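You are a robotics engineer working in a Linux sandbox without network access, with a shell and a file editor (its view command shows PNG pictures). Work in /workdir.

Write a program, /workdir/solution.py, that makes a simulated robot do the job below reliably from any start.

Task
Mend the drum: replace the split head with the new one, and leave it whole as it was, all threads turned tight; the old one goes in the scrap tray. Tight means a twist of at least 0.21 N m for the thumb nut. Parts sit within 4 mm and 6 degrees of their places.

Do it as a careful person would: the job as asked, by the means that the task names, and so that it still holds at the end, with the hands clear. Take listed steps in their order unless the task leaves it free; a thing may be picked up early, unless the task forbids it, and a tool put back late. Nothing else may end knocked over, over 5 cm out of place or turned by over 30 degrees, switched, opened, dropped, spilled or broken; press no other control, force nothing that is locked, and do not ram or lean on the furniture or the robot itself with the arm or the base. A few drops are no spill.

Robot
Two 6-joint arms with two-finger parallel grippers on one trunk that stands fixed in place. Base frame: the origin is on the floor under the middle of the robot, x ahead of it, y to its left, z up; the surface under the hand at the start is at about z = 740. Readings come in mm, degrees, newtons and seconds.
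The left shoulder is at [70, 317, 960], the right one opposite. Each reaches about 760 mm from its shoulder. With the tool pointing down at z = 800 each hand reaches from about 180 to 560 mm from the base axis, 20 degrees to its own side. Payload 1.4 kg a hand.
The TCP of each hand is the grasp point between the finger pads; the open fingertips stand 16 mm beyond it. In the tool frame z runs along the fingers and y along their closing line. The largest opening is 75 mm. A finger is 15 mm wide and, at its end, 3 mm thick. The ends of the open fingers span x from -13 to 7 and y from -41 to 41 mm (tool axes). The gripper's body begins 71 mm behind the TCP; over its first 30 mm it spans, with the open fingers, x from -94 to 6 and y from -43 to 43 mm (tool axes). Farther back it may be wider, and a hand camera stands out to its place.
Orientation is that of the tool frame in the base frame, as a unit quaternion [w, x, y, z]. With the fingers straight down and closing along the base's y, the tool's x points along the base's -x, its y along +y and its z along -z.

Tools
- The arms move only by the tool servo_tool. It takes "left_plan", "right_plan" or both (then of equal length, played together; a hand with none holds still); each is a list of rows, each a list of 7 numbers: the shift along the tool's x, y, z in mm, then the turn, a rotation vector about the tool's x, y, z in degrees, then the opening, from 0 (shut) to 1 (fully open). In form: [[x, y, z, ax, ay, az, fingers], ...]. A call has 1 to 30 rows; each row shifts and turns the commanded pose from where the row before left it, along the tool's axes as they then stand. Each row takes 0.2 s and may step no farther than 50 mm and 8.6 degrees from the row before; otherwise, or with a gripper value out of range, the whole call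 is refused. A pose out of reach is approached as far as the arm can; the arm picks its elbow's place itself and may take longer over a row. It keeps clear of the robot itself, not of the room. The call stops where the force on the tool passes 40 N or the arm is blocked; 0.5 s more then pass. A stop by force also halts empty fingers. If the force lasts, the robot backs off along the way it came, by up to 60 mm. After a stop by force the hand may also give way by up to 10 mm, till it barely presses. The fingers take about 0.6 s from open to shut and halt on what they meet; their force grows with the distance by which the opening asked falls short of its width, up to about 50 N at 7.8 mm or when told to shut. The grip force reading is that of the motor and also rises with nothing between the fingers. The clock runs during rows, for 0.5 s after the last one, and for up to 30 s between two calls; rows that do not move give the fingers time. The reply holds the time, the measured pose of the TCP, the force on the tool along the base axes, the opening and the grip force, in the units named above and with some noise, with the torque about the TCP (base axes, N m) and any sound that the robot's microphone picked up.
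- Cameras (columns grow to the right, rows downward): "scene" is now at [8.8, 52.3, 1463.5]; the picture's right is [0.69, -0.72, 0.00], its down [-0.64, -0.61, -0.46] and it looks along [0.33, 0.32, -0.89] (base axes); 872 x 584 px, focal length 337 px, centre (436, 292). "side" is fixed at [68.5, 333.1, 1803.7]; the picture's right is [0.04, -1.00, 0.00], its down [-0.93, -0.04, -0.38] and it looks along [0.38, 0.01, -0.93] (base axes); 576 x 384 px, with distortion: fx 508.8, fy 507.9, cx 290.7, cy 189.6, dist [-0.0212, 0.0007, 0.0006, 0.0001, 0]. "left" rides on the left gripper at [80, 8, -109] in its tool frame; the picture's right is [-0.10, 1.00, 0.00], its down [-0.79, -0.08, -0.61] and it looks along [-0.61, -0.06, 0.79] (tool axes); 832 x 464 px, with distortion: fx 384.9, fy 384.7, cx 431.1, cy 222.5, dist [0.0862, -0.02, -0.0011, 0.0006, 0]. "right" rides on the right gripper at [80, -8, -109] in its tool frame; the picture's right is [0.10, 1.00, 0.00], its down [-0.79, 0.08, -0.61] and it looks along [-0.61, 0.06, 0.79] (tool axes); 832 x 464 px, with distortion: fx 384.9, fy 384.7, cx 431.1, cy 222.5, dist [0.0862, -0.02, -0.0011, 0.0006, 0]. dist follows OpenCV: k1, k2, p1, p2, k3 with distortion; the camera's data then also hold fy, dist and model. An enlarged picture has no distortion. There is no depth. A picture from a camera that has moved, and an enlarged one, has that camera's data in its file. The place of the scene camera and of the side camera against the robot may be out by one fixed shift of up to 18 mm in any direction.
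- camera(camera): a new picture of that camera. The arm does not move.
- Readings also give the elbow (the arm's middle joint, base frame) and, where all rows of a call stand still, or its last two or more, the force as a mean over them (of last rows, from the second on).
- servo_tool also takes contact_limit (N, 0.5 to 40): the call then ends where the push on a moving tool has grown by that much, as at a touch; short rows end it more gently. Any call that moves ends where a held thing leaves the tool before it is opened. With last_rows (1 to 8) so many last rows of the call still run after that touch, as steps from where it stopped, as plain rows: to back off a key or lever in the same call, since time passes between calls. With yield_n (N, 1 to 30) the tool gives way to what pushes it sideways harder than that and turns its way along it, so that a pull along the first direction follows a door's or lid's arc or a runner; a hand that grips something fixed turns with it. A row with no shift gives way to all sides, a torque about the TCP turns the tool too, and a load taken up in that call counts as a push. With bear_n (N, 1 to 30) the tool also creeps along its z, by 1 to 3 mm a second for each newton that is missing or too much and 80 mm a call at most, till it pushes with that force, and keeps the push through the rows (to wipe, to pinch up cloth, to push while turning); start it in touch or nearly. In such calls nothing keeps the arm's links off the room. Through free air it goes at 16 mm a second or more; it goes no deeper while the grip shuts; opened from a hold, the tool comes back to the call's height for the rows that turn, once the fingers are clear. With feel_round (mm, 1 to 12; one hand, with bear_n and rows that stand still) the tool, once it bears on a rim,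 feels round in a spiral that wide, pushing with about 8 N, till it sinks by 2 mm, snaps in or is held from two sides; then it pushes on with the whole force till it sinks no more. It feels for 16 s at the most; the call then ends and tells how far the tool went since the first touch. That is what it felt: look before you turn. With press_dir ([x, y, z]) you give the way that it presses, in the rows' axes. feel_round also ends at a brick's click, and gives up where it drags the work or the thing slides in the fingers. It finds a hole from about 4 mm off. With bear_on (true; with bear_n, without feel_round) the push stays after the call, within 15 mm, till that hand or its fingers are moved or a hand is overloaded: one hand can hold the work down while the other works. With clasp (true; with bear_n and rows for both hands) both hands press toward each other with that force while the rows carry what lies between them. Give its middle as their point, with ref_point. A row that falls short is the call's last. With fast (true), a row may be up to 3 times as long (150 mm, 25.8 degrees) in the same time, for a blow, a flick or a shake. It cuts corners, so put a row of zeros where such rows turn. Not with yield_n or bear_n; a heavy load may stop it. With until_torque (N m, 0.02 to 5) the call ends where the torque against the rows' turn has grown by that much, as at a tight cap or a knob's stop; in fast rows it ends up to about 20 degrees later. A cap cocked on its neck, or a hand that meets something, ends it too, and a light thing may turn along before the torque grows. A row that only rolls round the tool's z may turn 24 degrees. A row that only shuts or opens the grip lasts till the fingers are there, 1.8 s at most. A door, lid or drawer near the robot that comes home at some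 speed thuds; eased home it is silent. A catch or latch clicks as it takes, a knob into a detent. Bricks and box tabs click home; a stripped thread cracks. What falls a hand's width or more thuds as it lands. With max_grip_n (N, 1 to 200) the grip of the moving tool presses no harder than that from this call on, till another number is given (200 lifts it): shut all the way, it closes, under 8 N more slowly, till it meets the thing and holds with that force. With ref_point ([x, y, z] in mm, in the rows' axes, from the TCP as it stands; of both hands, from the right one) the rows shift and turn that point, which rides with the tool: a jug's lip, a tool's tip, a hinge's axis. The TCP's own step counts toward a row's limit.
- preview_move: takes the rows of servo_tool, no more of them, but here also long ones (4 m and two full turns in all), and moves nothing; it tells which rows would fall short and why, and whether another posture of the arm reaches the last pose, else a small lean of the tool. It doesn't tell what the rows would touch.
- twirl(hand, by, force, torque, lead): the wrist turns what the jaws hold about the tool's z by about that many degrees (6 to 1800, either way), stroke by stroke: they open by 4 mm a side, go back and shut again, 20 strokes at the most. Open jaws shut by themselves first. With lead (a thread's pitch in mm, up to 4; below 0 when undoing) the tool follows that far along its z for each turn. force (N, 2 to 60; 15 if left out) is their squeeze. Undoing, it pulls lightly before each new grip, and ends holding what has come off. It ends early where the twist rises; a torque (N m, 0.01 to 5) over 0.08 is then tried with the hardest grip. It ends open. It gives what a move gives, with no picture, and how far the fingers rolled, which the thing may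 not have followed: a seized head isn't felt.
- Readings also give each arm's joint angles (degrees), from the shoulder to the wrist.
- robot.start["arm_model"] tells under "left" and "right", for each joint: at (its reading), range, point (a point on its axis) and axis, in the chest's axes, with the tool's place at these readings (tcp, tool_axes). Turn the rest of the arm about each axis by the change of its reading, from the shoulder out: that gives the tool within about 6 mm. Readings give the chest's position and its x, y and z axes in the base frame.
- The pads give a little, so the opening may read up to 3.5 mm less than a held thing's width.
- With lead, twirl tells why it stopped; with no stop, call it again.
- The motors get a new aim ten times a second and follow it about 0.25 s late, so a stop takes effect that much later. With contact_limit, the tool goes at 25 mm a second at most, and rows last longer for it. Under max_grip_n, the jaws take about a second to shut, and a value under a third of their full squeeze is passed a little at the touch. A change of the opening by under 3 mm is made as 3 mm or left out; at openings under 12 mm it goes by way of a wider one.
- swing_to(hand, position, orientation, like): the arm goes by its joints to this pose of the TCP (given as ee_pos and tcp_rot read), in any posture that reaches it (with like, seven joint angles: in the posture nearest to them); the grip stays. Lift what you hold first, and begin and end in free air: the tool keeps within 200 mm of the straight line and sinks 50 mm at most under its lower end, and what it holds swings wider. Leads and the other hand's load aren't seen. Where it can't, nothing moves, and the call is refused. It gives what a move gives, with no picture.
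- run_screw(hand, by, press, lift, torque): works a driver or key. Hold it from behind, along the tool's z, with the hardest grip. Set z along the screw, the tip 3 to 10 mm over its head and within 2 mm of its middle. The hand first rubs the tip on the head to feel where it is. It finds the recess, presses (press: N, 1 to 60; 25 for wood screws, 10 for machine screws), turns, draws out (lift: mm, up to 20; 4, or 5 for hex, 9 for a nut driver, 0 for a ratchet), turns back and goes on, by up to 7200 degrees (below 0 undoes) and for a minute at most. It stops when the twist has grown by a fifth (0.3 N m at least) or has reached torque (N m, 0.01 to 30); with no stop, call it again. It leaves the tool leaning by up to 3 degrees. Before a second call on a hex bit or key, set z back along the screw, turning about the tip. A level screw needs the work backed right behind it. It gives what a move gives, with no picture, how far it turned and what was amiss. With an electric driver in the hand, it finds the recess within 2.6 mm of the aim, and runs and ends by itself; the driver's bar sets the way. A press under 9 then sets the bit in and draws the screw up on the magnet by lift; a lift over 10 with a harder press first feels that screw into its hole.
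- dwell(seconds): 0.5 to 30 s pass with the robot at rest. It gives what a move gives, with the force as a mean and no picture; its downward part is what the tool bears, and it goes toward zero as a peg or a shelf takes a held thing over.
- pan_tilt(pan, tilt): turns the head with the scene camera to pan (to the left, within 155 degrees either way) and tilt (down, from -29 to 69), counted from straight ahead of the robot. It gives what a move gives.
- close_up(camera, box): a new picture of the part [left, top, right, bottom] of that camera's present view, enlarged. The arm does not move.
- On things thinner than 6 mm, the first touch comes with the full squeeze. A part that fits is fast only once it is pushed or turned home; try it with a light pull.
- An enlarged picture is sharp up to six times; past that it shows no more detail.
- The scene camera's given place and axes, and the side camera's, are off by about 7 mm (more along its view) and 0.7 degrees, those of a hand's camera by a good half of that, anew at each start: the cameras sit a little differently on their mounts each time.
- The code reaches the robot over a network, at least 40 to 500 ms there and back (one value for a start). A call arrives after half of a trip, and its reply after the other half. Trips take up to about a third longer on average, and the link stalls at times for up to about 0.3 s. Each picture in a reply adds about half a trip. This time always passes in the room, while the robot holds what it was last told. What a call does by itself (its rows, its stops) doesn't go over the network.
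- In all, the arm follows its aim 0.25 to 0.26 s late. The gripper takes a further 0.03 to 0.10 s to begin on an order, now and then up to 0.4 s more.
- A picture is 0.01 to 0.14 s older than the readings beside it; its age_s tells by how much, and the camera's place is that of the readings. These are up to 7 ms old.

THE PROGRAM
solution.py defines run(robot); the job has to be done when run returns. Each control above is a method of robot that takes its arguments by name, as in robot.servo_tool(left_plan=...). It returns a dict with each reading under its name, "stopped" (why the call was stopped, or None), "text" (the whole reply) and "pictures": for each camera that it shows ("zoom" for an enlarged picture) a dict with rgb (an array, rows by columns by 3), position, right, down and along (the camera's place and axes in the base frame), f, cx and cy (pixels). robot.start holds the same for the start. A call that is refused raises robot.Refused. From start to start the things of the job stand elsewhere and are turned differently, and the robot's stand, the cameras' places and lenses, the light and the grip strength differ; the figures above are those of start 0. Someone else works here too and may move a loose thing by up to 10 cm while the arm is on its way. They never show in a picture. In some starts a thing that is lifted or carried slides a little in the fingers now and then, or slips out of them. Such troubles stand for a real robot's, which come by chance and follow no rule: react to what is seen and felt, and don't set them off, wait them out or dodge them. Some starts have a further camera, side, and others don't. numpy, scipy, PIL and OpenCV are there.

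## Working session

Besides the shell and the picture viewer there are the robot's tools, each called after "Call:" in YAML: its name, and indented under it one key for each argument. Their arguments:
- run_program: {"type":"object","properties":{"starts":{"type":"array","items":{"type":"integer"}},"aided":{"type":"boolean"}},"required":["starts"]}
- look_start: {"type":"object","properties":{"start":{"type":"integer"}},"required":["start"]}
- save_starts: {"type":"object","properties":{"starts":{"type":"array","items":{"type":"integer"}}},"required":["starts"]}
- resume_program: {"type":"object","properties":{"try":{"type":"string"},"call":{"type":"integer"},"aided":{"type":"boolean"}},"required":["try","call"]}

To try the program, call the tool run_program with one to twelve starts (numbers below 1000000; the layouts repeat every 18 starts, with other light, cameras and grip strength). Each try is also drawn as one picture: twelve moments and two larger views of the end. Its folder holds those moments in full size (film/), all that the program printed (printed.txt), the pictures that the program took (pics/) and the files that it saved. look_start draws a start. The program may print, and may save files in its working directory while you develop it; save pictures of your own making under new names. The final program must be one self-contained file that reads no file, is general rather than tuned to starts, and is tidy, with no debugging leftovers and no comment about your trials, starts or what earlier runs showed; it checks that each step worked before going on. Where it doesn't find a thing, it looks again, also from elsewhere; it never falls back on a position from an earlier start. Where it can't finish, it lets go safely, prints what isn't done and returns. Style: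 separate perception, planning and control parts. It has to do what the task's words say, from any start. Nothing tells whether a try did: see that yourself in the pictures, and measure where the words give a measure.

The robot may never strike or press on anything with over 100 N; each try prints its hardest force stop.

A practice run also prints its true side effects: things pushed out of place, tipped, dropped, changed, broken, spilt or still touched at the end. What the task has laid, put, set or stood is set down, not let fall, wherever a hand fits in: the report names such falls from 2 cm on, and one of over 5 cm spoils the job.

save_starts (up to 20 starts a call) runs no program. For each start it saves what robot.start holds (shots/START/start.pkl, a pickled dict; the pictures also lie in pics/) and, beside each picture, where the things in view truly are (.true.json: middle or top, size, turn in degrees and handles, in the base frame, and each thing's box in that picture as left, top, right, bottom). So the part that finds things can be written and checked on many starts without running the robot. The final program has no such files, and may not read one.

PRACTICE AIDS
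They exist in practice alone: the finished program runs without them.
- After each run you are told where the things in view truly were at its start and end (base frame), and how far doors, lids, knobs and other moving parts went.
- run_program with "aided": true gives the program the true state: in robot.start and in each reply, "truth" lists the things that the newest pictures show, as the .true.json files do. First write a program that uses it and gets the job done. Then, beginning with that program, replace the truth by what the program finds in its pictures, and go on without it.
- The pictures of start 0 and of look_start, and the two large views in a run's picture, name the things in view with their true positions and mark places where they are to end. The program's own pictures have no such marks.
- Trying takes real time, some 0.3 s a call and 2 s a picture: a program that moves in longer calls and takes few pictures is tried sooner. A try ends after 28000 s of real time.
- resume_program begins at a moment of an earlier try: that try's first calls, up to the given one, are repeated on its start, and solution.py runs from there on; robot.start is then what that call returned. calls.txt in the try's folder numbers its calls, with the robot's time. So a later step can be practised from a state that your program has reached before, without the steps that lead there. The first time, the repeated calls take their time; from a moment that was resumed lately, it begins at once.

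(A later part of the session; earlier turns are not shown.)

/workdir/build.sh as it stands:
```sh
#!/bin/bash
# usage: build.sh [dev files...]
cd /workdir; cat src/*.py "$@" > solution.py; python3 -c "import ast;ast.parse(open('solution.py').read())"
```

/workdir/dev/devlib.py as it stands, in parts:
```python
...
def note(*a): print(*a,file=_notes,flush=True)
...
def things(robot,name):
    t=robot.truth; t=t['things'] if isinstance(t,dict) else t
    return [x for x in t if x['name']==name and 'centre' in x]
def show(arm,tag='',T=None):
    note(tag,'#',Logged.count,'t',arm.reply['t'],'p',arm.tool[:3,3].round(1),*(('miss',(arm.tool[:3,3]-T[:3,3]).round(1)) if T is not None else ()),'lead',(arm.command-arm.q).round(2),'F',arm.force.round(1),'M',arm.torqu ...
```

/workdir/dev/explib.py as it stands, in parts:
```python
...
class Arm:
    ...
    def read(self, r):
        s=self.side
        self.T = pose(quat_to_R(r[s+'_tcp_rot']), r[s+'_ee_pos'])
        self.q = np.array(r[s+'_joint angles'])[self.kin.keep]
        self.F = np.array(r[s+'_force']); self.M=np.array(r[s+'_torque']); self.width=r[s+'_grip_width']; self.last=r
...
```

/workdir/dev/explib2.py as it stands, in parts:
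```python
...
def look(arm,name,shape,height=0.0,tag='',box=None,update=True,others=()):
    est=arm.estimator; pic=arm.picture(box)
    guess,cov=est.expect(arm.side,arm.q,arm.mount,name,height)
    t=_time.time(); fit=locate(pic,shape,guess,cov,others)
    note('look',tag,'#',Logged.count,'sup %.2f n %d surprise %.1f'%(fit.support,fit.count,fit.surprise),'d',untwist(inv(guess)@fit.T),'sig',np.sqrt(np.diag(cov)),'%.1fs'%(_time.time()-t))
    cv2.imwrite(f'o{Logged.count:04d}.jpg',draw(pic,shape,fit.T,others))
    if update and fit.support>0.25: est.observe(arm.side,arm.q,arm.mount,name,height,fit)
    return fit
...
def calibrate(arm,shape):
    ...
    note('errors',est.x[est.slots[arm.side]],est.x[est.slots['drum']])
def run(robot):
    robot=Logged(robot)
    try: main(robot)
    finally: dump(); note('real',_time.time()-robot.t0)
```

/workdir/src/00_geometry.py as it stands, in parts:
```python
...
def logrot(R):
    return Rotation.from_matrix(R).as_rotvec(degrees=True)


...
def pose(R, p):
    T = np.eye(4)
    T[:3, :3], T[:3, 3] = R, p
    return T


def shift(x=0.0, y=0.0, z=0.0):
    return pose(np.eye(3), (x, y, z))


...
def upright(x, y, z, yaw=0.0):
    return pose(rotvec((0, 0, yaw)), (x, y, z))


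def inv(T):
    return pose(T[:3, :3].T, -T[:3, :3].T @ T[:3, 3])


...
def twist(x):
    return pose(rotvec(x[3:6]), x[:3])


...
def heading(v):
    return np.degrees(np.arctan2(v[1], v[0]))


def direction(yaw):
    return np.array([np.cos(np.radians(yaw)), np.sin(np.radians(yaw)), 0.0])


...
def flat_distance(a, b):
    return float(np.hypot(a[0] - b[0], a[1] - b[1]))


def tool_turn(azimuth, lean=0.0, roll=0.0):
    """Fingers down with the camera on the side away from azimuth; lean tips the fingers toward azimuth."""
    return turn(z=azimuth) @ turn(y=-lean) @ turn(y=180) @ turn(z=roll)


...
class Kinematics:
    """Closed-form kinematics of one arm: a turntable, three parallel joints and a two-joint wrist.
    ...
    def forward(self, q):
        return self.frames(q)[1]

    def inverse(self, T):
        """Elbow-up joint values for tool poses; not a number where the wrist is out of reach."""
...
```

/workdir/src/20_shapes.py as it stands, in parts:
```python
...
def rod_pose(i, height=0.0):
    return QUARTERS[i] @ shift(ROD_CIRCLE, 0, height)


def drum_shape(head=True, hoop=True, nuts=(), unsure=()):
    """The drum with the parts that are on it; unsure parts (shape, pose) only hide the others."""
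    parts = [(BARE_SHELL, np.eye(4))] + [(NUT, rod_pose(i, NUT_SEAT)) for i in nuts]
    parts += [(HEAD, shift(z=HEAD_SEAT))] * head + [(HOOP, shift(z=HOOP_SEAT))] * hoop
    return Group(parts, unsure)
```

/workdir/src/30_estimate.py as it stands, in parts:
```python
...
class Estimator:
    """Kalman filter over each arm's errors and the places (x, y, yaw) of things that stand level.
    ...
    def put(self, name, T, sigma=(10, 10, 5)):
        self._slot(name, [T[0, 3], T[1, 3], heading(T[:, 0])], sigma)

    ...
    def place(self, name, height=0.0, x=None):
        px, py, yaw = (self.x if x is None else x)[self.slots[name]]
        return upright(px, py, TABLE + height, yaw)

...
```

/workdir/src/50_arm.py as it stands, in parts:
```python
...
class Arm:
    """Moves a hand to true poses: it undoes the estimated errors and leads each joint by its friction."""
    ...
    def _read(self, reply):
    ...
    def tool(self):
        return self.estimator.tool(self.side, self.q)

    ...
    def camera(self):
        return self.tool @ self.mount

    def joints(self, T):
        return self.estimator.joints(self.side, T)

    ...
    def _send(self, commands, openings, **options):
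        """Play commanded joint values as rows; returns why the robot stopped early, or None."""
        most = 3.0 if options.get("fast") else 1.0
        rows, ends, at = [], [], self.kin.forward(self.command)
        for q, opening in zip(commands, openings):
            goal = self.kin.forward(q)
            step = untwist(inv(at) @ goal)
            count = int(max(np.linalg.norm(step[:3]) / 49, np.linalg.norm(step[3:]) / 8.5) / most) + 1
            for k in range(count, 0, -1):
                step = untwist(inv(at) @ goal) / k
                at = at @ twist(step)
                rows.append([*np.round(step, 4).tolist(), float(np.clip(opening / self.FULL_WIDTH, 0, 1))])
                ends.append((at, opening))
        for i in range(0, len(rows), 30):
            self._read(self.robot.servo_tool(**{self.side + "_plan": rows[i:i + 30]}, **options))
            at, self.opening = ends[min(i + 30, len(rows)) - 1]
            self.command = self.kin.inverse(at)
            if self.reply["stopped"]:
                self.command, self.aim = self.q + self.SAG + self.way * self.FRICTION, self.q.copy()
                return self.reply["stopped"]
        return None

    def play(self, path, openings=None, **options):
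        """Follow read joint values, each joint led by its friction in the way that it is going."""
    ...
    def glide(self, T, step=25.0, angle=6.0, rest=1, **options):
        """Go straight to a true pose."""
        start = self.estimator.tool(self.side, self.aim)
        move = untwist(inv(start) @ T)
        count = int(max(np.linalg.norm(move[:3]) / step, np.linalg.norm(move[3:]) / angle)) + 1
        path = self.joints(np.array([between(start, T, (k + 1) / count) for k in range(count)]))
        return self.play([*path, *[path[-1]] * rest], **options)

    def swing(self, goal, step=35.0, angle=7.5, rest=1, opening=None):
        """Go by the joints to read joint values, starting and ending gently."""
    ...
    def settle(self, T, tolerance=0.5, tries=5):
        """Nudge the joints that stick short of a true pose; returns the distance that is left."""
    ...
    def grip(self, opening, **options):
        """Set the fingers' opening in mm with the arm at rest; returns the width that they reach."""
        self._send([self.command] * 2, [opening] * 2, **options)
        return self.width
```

View /workdir/runs/007_start1/film.png

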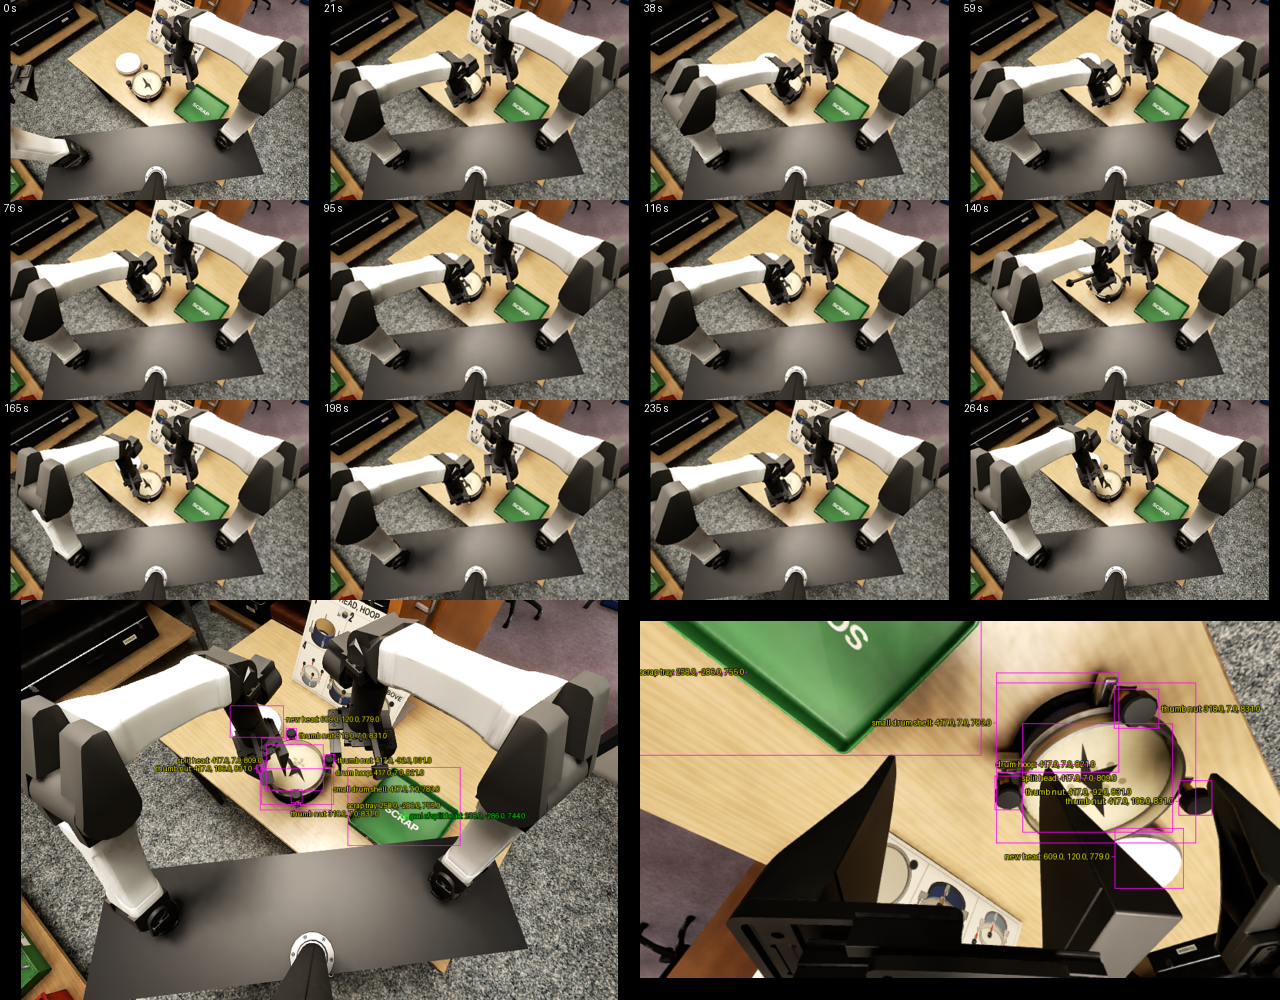

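```bash
cd /workdir && cat > dev/t8.py <<'EOF'
exec(open('src/00_geometry.py').read())
import pickle
np.set_printoptions(precision=3, suppress=True, linewidth=200)
def rd(r,side): 
    return pose(Rotation.from_quat(r[side+'_tcp_rot'],scalar_first=True).as_matrix(),r[side+'_ee_pos'])
def jac(kin,q):
    T=kin.forward(q); J=np.zeros((6,6))
    for i in range(6):
        d=np.zeros(6); d[i]=0.01; T2=kin.forward(q+d)
        J[:3,i]=(T2[:3,3]-T[:3,3])/1000/np.radians(0.01); J[3:,i]=logrot(T2[:3,:3]@T[:3,:3].T)/0.01
    return J
X=[];Y=[];Q=[]
for run in ('003','004','005','006'):
    try: log=pickle.load(open(f'runs/{run}_start0/log.pkl','rb'))
    except Exception as e: print(run,e); continue
    st=log[0][2]; kin=Kinematics(st,'left'); C=rd(st,'left')
    for name,kw,r in log[1:]:
        if name in('twirl','swing_to'): break
        if name!='servo_tool' or 'left_plan' not in kw: continue
        if r['stopped'] or 'out of reach' in r['text']: break
        for row in kw['left_plan']: C=C@twist(np.array(row[:6]))
        q=kin.inverse(rd(r,'left')); lead=kin.inverse(C)-q
        w=np.r_[r['left_force'],r['left_torque']]
        X.append(lead); Y.append(jac(kin,q).T@w); Q.append(q)
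    print(run,len(X), list(r.keys()))
X=np.array(X);Y=np.array(Y)
for j in range(6):
    A=np.c_[X[:,j],np.ones(len(X))]; c=np.linalg.lstsq(A,Y[:,j],rcond=None)[0]; res=Y[:,j]-A@c
    print(j,c,'res Nm',res.std(),'res deg',res.std()/abs(c[0]),'lead sd',X[:,j].std())
print(r['text'])
EOF
python3 dev/t8.py; python3 - <<'EOF'
import pickle
log=pickle.load(open('/workdir/runs/006_start0/log.pkl','rb'))
print(log[18][2]['text']); print({k:v for k,v in log[18][2].items() if k not in('text','truth','pictures')})
EOF
```

```text
003 60 ['stopped', 'text', '2.02 times; it has an f, cx and cy of its own', 'truth', 'pictures']
004 92 ['stopped', 'text', 'taken', 'truth', 'pictures']
005 110 ['stopped', 'text', 'taken', 'truth', 'pictures']
006 134 ['stopped', 'text', 't', 'left_ee_pos', 'left_tcp_rot', 'left_force', 'left_mean force', 'left_torque', 'left_grip_width', 'left_grip_force', 'left_joint angles', 'left_elbow', 'right_ee_pos', 'right_tcp_rot', 'right_force', 'right_mean force', 'right_torque', 'right_grip_width', 'right_grip_force', 'right_joint angles', 'right_elbow', 'chest position', 'chest axes', 'head pan, tilt', 'fingers rolled', 'strokes', 'truth', 'pictures']
0 [-0.406 -0.026] res Nm 0.19463385786143242 res deg 0.4796390254459597 lead sd 0.2292996360948711
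1 [0.362 0.117] res Nm 0.33886975045141543 res deg 0.9370876898798577 lead sd 0.5823010161894081
2 [-1.466  0.149] res Nm 0.6442813569600229 res deg 0.4393861720891191 lead sd 0.6053042241995352
3 [0.794 0.129] res Nm 0.6740226959411305 res deg 0.849381744638594 lead sd 0.39218976945300615
4 [ 0.054 -0.024] res Nm 0.11519369551745309 res deg 2.142036608603699 lead sd 0.3571769067868567
5 [-0.134 -0.008] res Nm 0.08276512063903055 res deg 0.6182194962578137 lead sd 0.35335368623522245
t: 107.1
left_ee_pos: [319.2, 282.1, 847.4]
left_tcp_rot: [0.009, 0.736, -0.675, -0.044]
left_force: [0.2, -0.1, -0.4]
left_mean force: [0.22, -0.03, -0.14]
left_torque: [0.01, -0.02, 0.0]
left_grip_width: 74.5
left_grip_force: 0.0
left_joint angles: [-3.9, 8.6, 0.0, 126.7, 48.9, 92.9, 91.1]
left_elbow: [118.9, 304.1, 1221.0]
right_ee_pos: [271.9, 3.4, 983.2]
right_tcp_rot: [-0.001, -0.003, 1.0, 0.004]
right_force: [-0.3, -0.7, 0.0]
right_mean force: [0.26, -0.14, -0.14]
right_torque: [0.02, 0.03, 0.01]
right_grip_width: 74.9
right_grip_force: 0.1
right_joint angles: [49.8, 28.5, 0.0, 68.1, 83.2, 89.7, 49.5]
right_elbow: [154.0, -187.9, 1191.7]
chest position: [-0.2, 0.1, 959.9]
chest axes: [[1.0, 0.0, 0.0], [0.0, 1.0, 0.0], [0.0, 0.0, 1.0]]
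head pan, tilt: [43.7, 62.6]
fingers rolled: -115.0
strokes: 4
t: 26.2
left_ee_pos: [318.9, 282.4, 883.5]
left_tcp_rot: [-0.045, 0.033, 0.998, 0.026]
left_force: [0.4, 0.8, 0.1]
left_torque: [0.07, -0.01, -0.01]
left_grip_width: 49.9
left_grip_force: 0.0
left_joint angles: [5.3, 15.8, 0.0, 110.2, 59.4, 92.6, 1.6]
left_elbow: [152.0, 290.9, 1214.0]
right_ee_pos: [271.9, 3.4, 983.2]
right_tcp_rot: [-0.001, -0.003, 1.0, 0.004]
right_force: [0.0, 0.0, 0.3]
right_torque: [-0.03, 0.01, 0.01]
right_grip_width: 74.9
right_grip_force: 0.1
right_joint angles: [49.8, 28.5, 0.0, 68.1, 83.2, 89.7, 49.5]
right_elbow: [154.0, -187.9, 1191.7]
left joints allow a turn about the tool's z of: [120.0, -120.0]
chest position: [-0.2, 0.1, 959.9]
chest axes: [[1.0, 0.0, 0.0], [0.0, 1.0, 0.0], [0.0, 0.0, 1.0]]
head pan, tilt: [43.7, 62.6]
{'stopped': None, 't': 26.2, 'left_ee_pos': [318.9, 282.4, 883.5], 'left_tcp_rot': [-0.045, 0.033, 0.998, 0.026], 'left_force': [0.4, 0.8, 0.1], 'left_torque': [0.07, -0.01, -0.01], 'left_grip_width': 49.9, 'left_grip_force': 0.0, 'left_joint angles': [5.3, 15.8, 0.0, 110.2, 59.4, 92.6, 1.6], 'left_elbow': [152.0, 290.9, 1214.0], 'right_ee_pos': [271.9, 3.4, 983.2], 'right_tcp_rot': [-0.001, -0.003, 1.0, 0.004], 'right_force': [0.0, 0.0, 0.3], 'right_torque': [-0.03, 0.01, 0.01], 'right_grip_width': 74.9, 'right_grip_force': 0.1, 'right_joint angles': [49.8, 28.5, 0.0, 68.1, 83.2, 89.7, 49.5], 'right_elbow': [154.0, -187.9, 1191.7], "left joints allow a turn about the tool's z of": [120.0, -120.0], 'chest position': [-0.2, 0.1, 959.9], 'chest axes': [[1.0, 0.0, 0.0], [0.0, 1.0, 0.0], [0.0, 0.0, 1.0]], 'head pan, tilt': [43.7, 62.6]}
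```

```bash
cd /workdir && cat >> dev/t8.py <<'EOF'
print('----')
rows=[];obs=[];L=[]
for run in ('003','004','005','006'):
    log=pickle.load(open(f'runs/{run}_start0/log.pkl','rb'))
    st=log[0][2]; kin=Kinematics(st,'left'); C=rd(st,'left')
    for name,kw,r in log[1:]:
        if name in('twirl','swing_to'): break
        if name!='servo_tool' or 'left_plan' not in kw: continue
        if r['stopped'] or 'out of reach' in r['text']: break
        for row in kw['left_plan']: C=C@twist(np.array(row[:6]))
        q=kin.inverse(rd(r,'left')); lead=kin.inverse(C)-q
        J=jac(kin,q)
        rows.append(np.linalg.inv(J.T)*lead[None,:]); obs.append(np.r_[r.get('left_mean force',r['left_force']),r['left_torque']]); L.append(lead)
rows=np.array(rows);obs=np.array(obs)
for sl,nm in ((slice(0,3),'F'),(slice(3,6),'M')):
    A=rows[:,sl].reshape(-1,6); b=obs[:,sl].ravel(); c=np.linalg.lstsq(A,b,rcond=None)[0]; print(nm,c,b.std(),(b-A@c).std())
for i in range(60,92): print(L[i],obs[i])
EOF
python3 dev/t8.py | sed -n '/----/,$p'
```

```text
----
F [-0.366 -0.647 -0.504  0.046 -0.413 -0.042] 2.0411446939383144 1.1792770614991115
M [ 0.073  0.019 -0.014 -0.053 -0.101 -0.052] 0.04242086414267188 0.030277977134470623
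[ 0.118  0.613 -0.831  0.436 -0.135 -0.549] [ 0.2  -1.5  -1.    0.03 -0.05 -0.05]
[-0.53   0.341 -0.316 -0.22   0.43  -0.187] [ 1.2  -0.3   0.5  -0.05  0.05  0.02]
[-0.385 -0.525  0.668 -0.449  0.284 -0.48 ] [ 3.9   1.3   1.1   0.    0.02 -0.06]
[ 0.08   0.372 -0.52   0.356 -0.241 -0.492] [-5.8  -0.9  -2.3   0.08 -0.05 -0.05]
[-0.312 -0.331 -0.502  0.179 -0.431 -0.295] [-1.4   0.4  -2.5   0.07 -0.07 -0.01]
[-0.376  1.256 -1.567  1.031  0.359 -1.005] [-3.2   4.   -1.7  -0.07  0.07 -0.01]
[ 0.009  0.186 -0.653 -0.094 -0.689 -0.356] [-1.8   0.   -1.4   0.05 -0.05 -0.02]
[-0.689 -0.777  0.886 -0.413  0.639  0.01 ] [ 2.4  -0.4   2.3  -0.07  0.04 -0.01]
[ 0.008  0.494 -0.153 -0.466 -0.494 -0.341] [-0.3  -1.2   1.    0.05  0.06 -0.03]
[ 0.205  0.713 -0.769  0.498 -0.585  0.667] [-4.7  -1.3  -1.6   0.04 -0.04  0.04]
[-0.181 -0.513 -0.722  0.866  0.344 -0.314] [-0.5   1.4  -1.4  -0.02 -0.06 -0.05]
[-0.096  0.782  0.195 -0.238  0.437 -0.276] [-0.1   0.3   0.6  -0.09  0.11 -0.02]
[ 0.243 -0.78   0.607  0.111 -0.553  0.293] [ 3.    0.3  -0.3   0.02  0.04  0.  ]
[-0.462  0.744 -0.921  0.584  0.574 -0.286] [-4.4   1.2  -1.1  -0.05 -0.01 -0.04]
[-0.142 -0.698  0.779 -0.537  0.314  0.634] [ 4.   -0.4   1.   -0.09  0.05  0.01]
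[ 0.094  0.275 -0.424  0.175 -0.419  0.218] [-3.8  -1.1  -3.    0.07 -0.04  0.01]
[-0.204  0.402 -0.499  0.223 -0.307 -0.287] [-5.2  -0.2  -2.6   0.05 -0.03 -0.06]
[-0.473 -0.463  0.149  0.141  0.421 -0.71 ] [ 3.1  -0.5   0.9  -0.06  0.03 -0.02]
[-0.326 -0.97   0.843 -0.462 -0.112  0.375] [ 2.8  -1.3   2.2  -0.02  0.03  0.02]
[ 0.051  0.579 -1.046 -0.082 -0.512  0.245] [-4.2  -0.7  -0.5   0.03  0.02  0.06]
[-0.188 -0.775  0.419 -0.156 -0.063  0.179] [ 5.3  -0.7   0.8  -0.02  0.1   0.05]
[ 0.018  0.338 -0.929  0.808 -0.2   -0.487] [-2.9   0.1  -3.1   0.07 -0.07 -0.04]
[-0.433  0.289  0.111  0.063  0.638 -0.556] [ 1.2   0.4   1.   -0.02  0.08 -0.06]
[-0.198  0.521 -1.001  0.706 -0.426 -0.137] [-4.1  -1.8  -2.2   0.07 -0.06  0.06]
[-0.223  0.748  0.286 -0.451 -0.131 -0.278] [ 1.6  -0.6   2.    0.06  0.04 -0.08]
[-0.378 -0.318  0.182  0.826  0.63  -0.644] [ 2.7  -0.2   1.1  -0.09 -0.03 -0.04]
[ 0.078  0.995 -1.439  1.011 -0.419  0.456] [-4.   -0.8  -1.8   0.02 -0.08  0.06]
[-0.371 -0.382  0.282 -0.216  0.357  0.269] [ 2.9   0.1   1.8  -0.02  0.05  0.03]
[ 0.056  0.432 -0.559 -0.555 -0.727  0.256] [-3.5  -2.   -1.    0.07  0.04  0.08]
[-0.643 -0.257  0.257  0.835  0.563 -0.77 ] [ 2.6   1.1   1.4  -0.03 -0.06 -0.03]
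[-0.506  0.336  0.388  0.123  0.682 -0.776] [-1.    2.4   0.4  -0.06  0.01 -0.05]
[ 0.203  0.26  -0.377 -0.812 -0.301  0.246] [-3.6  -0.5  -0.9   0.05  0.05  0.04]
```

```bash
cd /workdir && python3 - <<'EOF'
import pickle,json,glob,numpy as np
for s in range(18):
    st=pickle.load(open(f'shots/{s}/start.pkl','rb'))
    th={}
    for f in glob.glob(f'shots/{s}/pics/*.true.json'):
        for t in json.load(open(f))['things']:
            if 'centre' in t and t['name']!='thumb nut': th[t['name']]=(int(t['centre'][0]),int(t['centre'][1]),int(t['yaw']))
    print(s,'L',np.round(st['left_ee_pos']).astype(int),'R',np.round(st['right_ee_pos']).astype(int),st['head pan, tilt'],'drum',th.get('small drum shell'),'head',th.get('new head'),'tray',th.get('scrap tray'),'leaf',th.get('leaflet'))
EOF
```

```text
0 L [ 157  538 1003] R [272   3 983] [43.7, 62.6] drum (390, 350, -90) head (545, 660, -63) tray (451, 56, -92) leaf None
1 L [ 272  451 1026] R [ 304 -132  983] [-5.9, 66.4] drum (417, 7, -135) head (609, 120, -131) tray (258, -286, -137) leaf None
2 L [ 281  184 1015] R [ 317 -106  983] [24.0, 58.7] drum (488, 64, -45) head (409, 398, -10) tray None leaf None
3 L [305 133 983] R [ 299 -146 1007] [-26.0, 65.4] drum (417, 7, -135) head (689, 92, -117) tray (243, -276, -144) leaf None
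4 L [317 101 983] R [ 336 -205  982] [-15.6, 64.4] drum (382, -28, -135) head (641, 64, -154) tray (262, -305, -161) leaf (706, -272, -135)
5 L [ 270   46 1006] R [ 274 -190 1033] [-29.3, 63.3] drum (346, -64, -135) head (682, 12, -157) tray (295, -348, -123) leaf None
6 L [292 420 981] R [ 317 -234 1022] [-13.4, 64.1] drum (417, -64, -135) head (684, 114, -110) tray (245, -366, -126) leaf (682, -374, -136)
7 L [ 268  455 1019] R [ 299 -146 1028] [-19.2, 57.1] drum (417, 7, -135) head (754, 115, -96) tray (287, -236, -141) leaf (659, -284, -136)
8 L [272 447 979] R [ 306 -140  984] [-22.4, 65.5] drum (417, 7, -135) head (646, 101, -155) tray (273, -304, -126) leaf None
9 L [303 139 983] R [ 313 -114  982] [-19.0, 64.6] drum (417, 7, -135) head (655, 129, -139) tray (264, -261, -105) leaf (674, -283, -131)
10 L [264 463 981] R [ 317 -106  983] [0.3, 68.8] drum (417, 7, -135) head (698, 212, -156) tray (242, -243, -149) leaf (717, -242, -140)
11 L [269 453 982] R [ 337 -204  982] [-13.9, 64.6] drum (417, 7, -135) head (694, 165, -107) tray (313, -302, -128) leaf (753, -226, -139)
12 L [271 451 981] R [ 292 -161  982] [-32.1, 57.0] drum (417, 7, -135) head (703, 87, -151) tray (247, -248, -139) leaf (592, -331, -134)
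13 L [313 114 983] R [ 253  -96 1020] [-18.6, 64.6] drum (417, 7, -135) head (722, 194, -140) tray (225, -284, -132) leaf None
14 L [306 130 982] R [ 297 -148  982] [-10.0, 62.6] drum (417, 7, -135) head (648, 164, -116) tray (327, -246, -127) leaf (609, -318, -136)
15 L [304 136 983] R [ 288 -168 1031] [-13.7, 64.4] drum (417, 7, -135) head (669, 97, -127) tray (249, -262, -125) leaf None
16 L [267 455 980] R [ 286 -170  982] [-7.8, 61.8] drum (417, 7, -135) head (711, 149, -158) tray (313, -261, -133) leaf (668, -307, -133)
17 L [301 395 981] R [ 341 -297  983] [-36.1, 61.1] drum (382, -99, -135) head (685, 50, -103) tray (230, -413, -140) leaf (689, -321, -136)
```

View /workdir/view/scenes0.png

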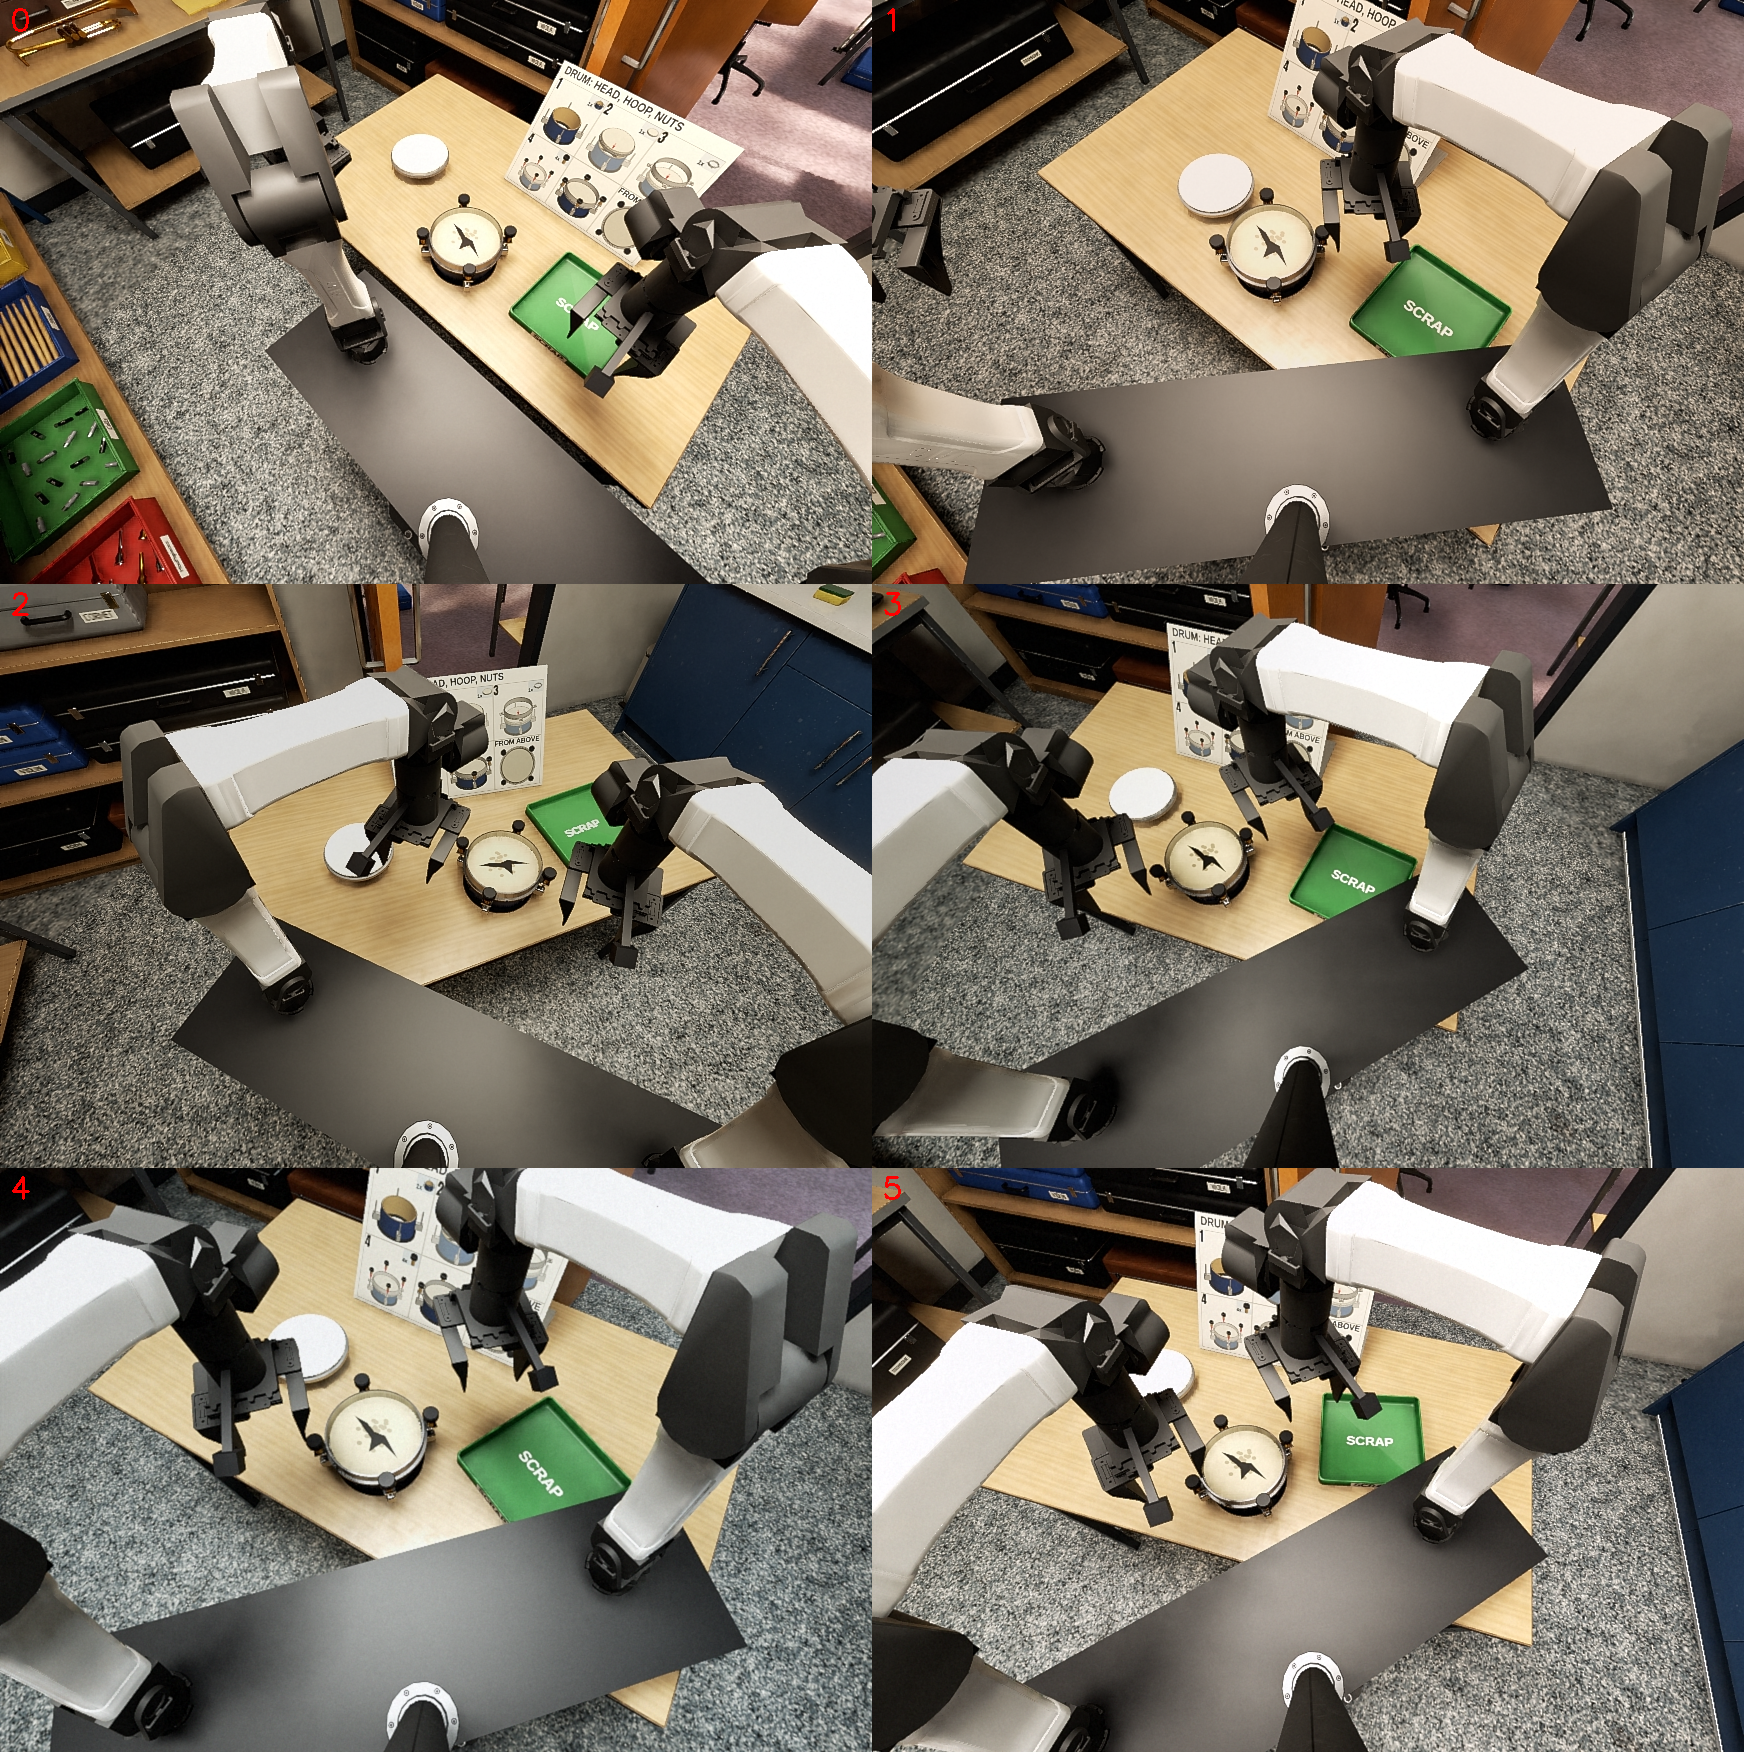

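```bash
cd /workdir && python3 - <<'EOF'
import re
s=open('src/50_arm.py').read()
s=s.replace('''            if self.reply["stopped"]:
                self.command, self.aim = self.q + self.SAG + self.way * self.FRICTION, self.q.copy()
                return self.reply["stopped"]''','''            if self.reply["stopped"] or "out of reach" in self.reply["text"]:
                self.command, self.aim = self.q + self.SAG + self.way * self.FRICTION, self.q.copy()
                return self.reply["stopped"] or "out of reach"''')
open('src/50_arm.py','w').write(s)
s=open('dev/explib2.py').read()
s=s.replace('def run(robot):','''def park(arm):
    s=1 if arm.side=='left' else -1
    az=heading(arm.tool[:3,3]-arm.kin.base)
    for a in (az,s*55):
        arm.swing(arm.kin.inverse(shift(*(arm.kin.base+225*direction(a)+[0,0,80]))@tool_turn(a)))
def nut_truth(robot,p):
    ns=things(robot,'thumb nut'); 
    n=min(ns,key=lambda n:flat_distance(n['centre'],p)) if ns else None
    d=things(robot,'small drum shell')
    return (n['centre'],n['yaw'],n['tilt']) if n else None,(d[0]['centre'],d[0]['yaw']) if d else None
def run(robot):''')
open('dev/explib2.py','w').write(s)
EOF
cat > dev/e5.py <<'EOF'
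def main(robot):
    est=Estimator(); L=Arm(robot,'left',est); R=Arm(robot,'right',est)
    park(R); show(R,'parked')
    note(robot.preview_move(right_plan=[[0,0,0,0,0,0,1]])['text'])
    T=R.kin.forward(R.command+[3,0,0,0,0,0])
    r=robot.swing_to(hand='right',position=T[:3,3].tolist(),orientation=Rotation.from_matrix(T[:3,:3]).as_quat(scalar_first=True).tolist()); R._read(r); R.command=R.kin.inverse(T); R.aim=R.q.copy(); show(R,'swing_to')
    for d in (2,-2,2,-2):
        R.play([R.aim+d*np.ones(6)*k/2 for k in (1,2,2,2)]); show(R,'wiggle'); note(R.q-R.aim)
    d=things(robot,'small drum shell')[0]
    est.put('drum',upright(d['centre'][0],d['centre'][1],0,d['yaw']+45),(1,1,.5))
    calibrate(L,drum_shape(nuts=range(4)))
    D=est.place('drum')
    i=min(range(4),key=lambda i:flat_distance((D@rod_pose(i))[:3,3],L.kin.base))
    p=(D@rod_pose(i,104))[:3,3]; az=heading(p-L.kin.base)
    def P(psi,dz=0,lean=0): 
        p=(est.place('drum')@rod_pose(i,104+dz))[:3,3]
        return shift(*p)@tool_turn(az+psi,lean)@inv(shift(-1,0,10))
    S=90
    L.swing(L.joints(P(-S,30)),opening=50); show(L,'above',P(-S,30))
    look(L,'drum',drum_shape(nuts=range(4)))
    L.glide(P(-S),step=8); show(L,'down',P(-S)); L.settle(P(-S),0.7,3); show(L,'settled',P(-S))
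    rise=0
    for k in range(8):
        L.grip(0,max_grip_n=20); show(L,'grip',P(-S,rise))
        if L.width<20: return
        for a,b in ((-S,-S+16),(-S+16,0),(0,S)):
            n=int(abs(b-a)/8)+1
            L.play(L.joints(np.array([P(s,rise+(s+S)/360) for s in np.linspace(a,b,n+1)[1:]]))); show(L,'turn',P(b,rise+(b+S)/360))
        rise+=2*S/360
        z0=L.tool[2,3]
        L.glide(P(S,rise+3),step=2); show(L,'pull',P(S,rise+3))
        dz=L.tool[2,3]-z0
        robot.camera(camera='left'); note('TRUTH',k,dz,nut_truth(robot,p))
        if dz>2.2:
            L.glide(P(S,rise+8),step=2); show(L,'pull more',P(S,rise+8))
            robot.camera(camera='left'); t=nut_truth(robot,p); note('TRUTH',k,t)
            if t[1] and t[0][0][2]>831+rise+4: break
        L.glide(P(S,rise),step=2)
        L.grip(48); show(L,'open',P(S,rise))
        L.play(L.joints(np.array([P(s,rise+2) for s in np.linspace(S,-S,11)[1:]]+[P(-S,rise)]*2)),fast=True); show(L,'back',P(-S,rise))
        look(L,'drum',drum_shape(nuts=[j for j in range(4) if j!=i]),update=False); note('TRUTH',nut_truth(robot,p))
    L.glide(P(S,40),step=5); show(L,'up'); robot.camera(camera='left'); note('TRUTH',nut_truth(robot,p))
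    robot.close_up(camera='left',box=[330,120,530,300])
    robot.close_up(camera='scene',box=[350,0,650,200])
EOF
./build.sh dev/devlib.py dev/explib2.py dev/e5.py
```

```text
(no output)
```

Call:
run_program:
  starts: [1]
  aided: true

```text
start 1: the program ran to its end; ended at 179 s after 109 calls; force stops 0; side effects: none; picture: runs/008_start1/film.png
truly, at the start (base frame, mm): new head middle [609.0, 120.0, 779.0], turned -131.0 degrees; drum hoop middle [417.0, 7.0, 821.0], turned -135.0 degrees; thumb nut middle [417.0, -92.0, 831.0], turned -135.0 degrees; thumb nut middle [516.0, 7.0, 831.0], turned -135.0 degrees; thumb nut middle [417.0, 106.0, 831.0], turned -135.0 degrees; thumb nut middle [318.0, 7.0, 831.0], turned -135.0 degrees; split head middle [417.0, 7.0, 809.0], turned -135.0 degrees; scrap tray top [258.0, -286.0, 744.0], turned -137.0 degrees; small drum shell middle [417.0, 7.0, 783.0], turned -135.0 degrees; scrap tray middle [258.0, -286.0, 755.0], turned -137.0 degrees
truly, at the end (base frame, mm): new head middle [609.0, 120.0, 779.0], turned -131.0 degrees; drum hoop middle [416.0, 7.0, 821.0], turned -135.0 degrees; thumb nut middle [417.0, -92.0, 831.0], turned -135.0 degrees; thumb nut middle [516.0, 7.0, 831.0], turned -135.0 degrees; thumb nut middle [416.0, 106.0, 831.0], turned -135.0 degrees; thumb nut middle [318.0, 6.0, 835.0], turned -133.0 degrees; split head middle [416.0, 7.0, 809.0], turned -135.0 degrees; scrap tray top [258.0, -286.0, 744.0], turned -137.0 degrees; small drum shell middle [417.0, 7.0, 783.0], turned -135.0 degrees; scrap tray middle [258.0, -286.0, 755.0], turned -137.0 degrees
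```

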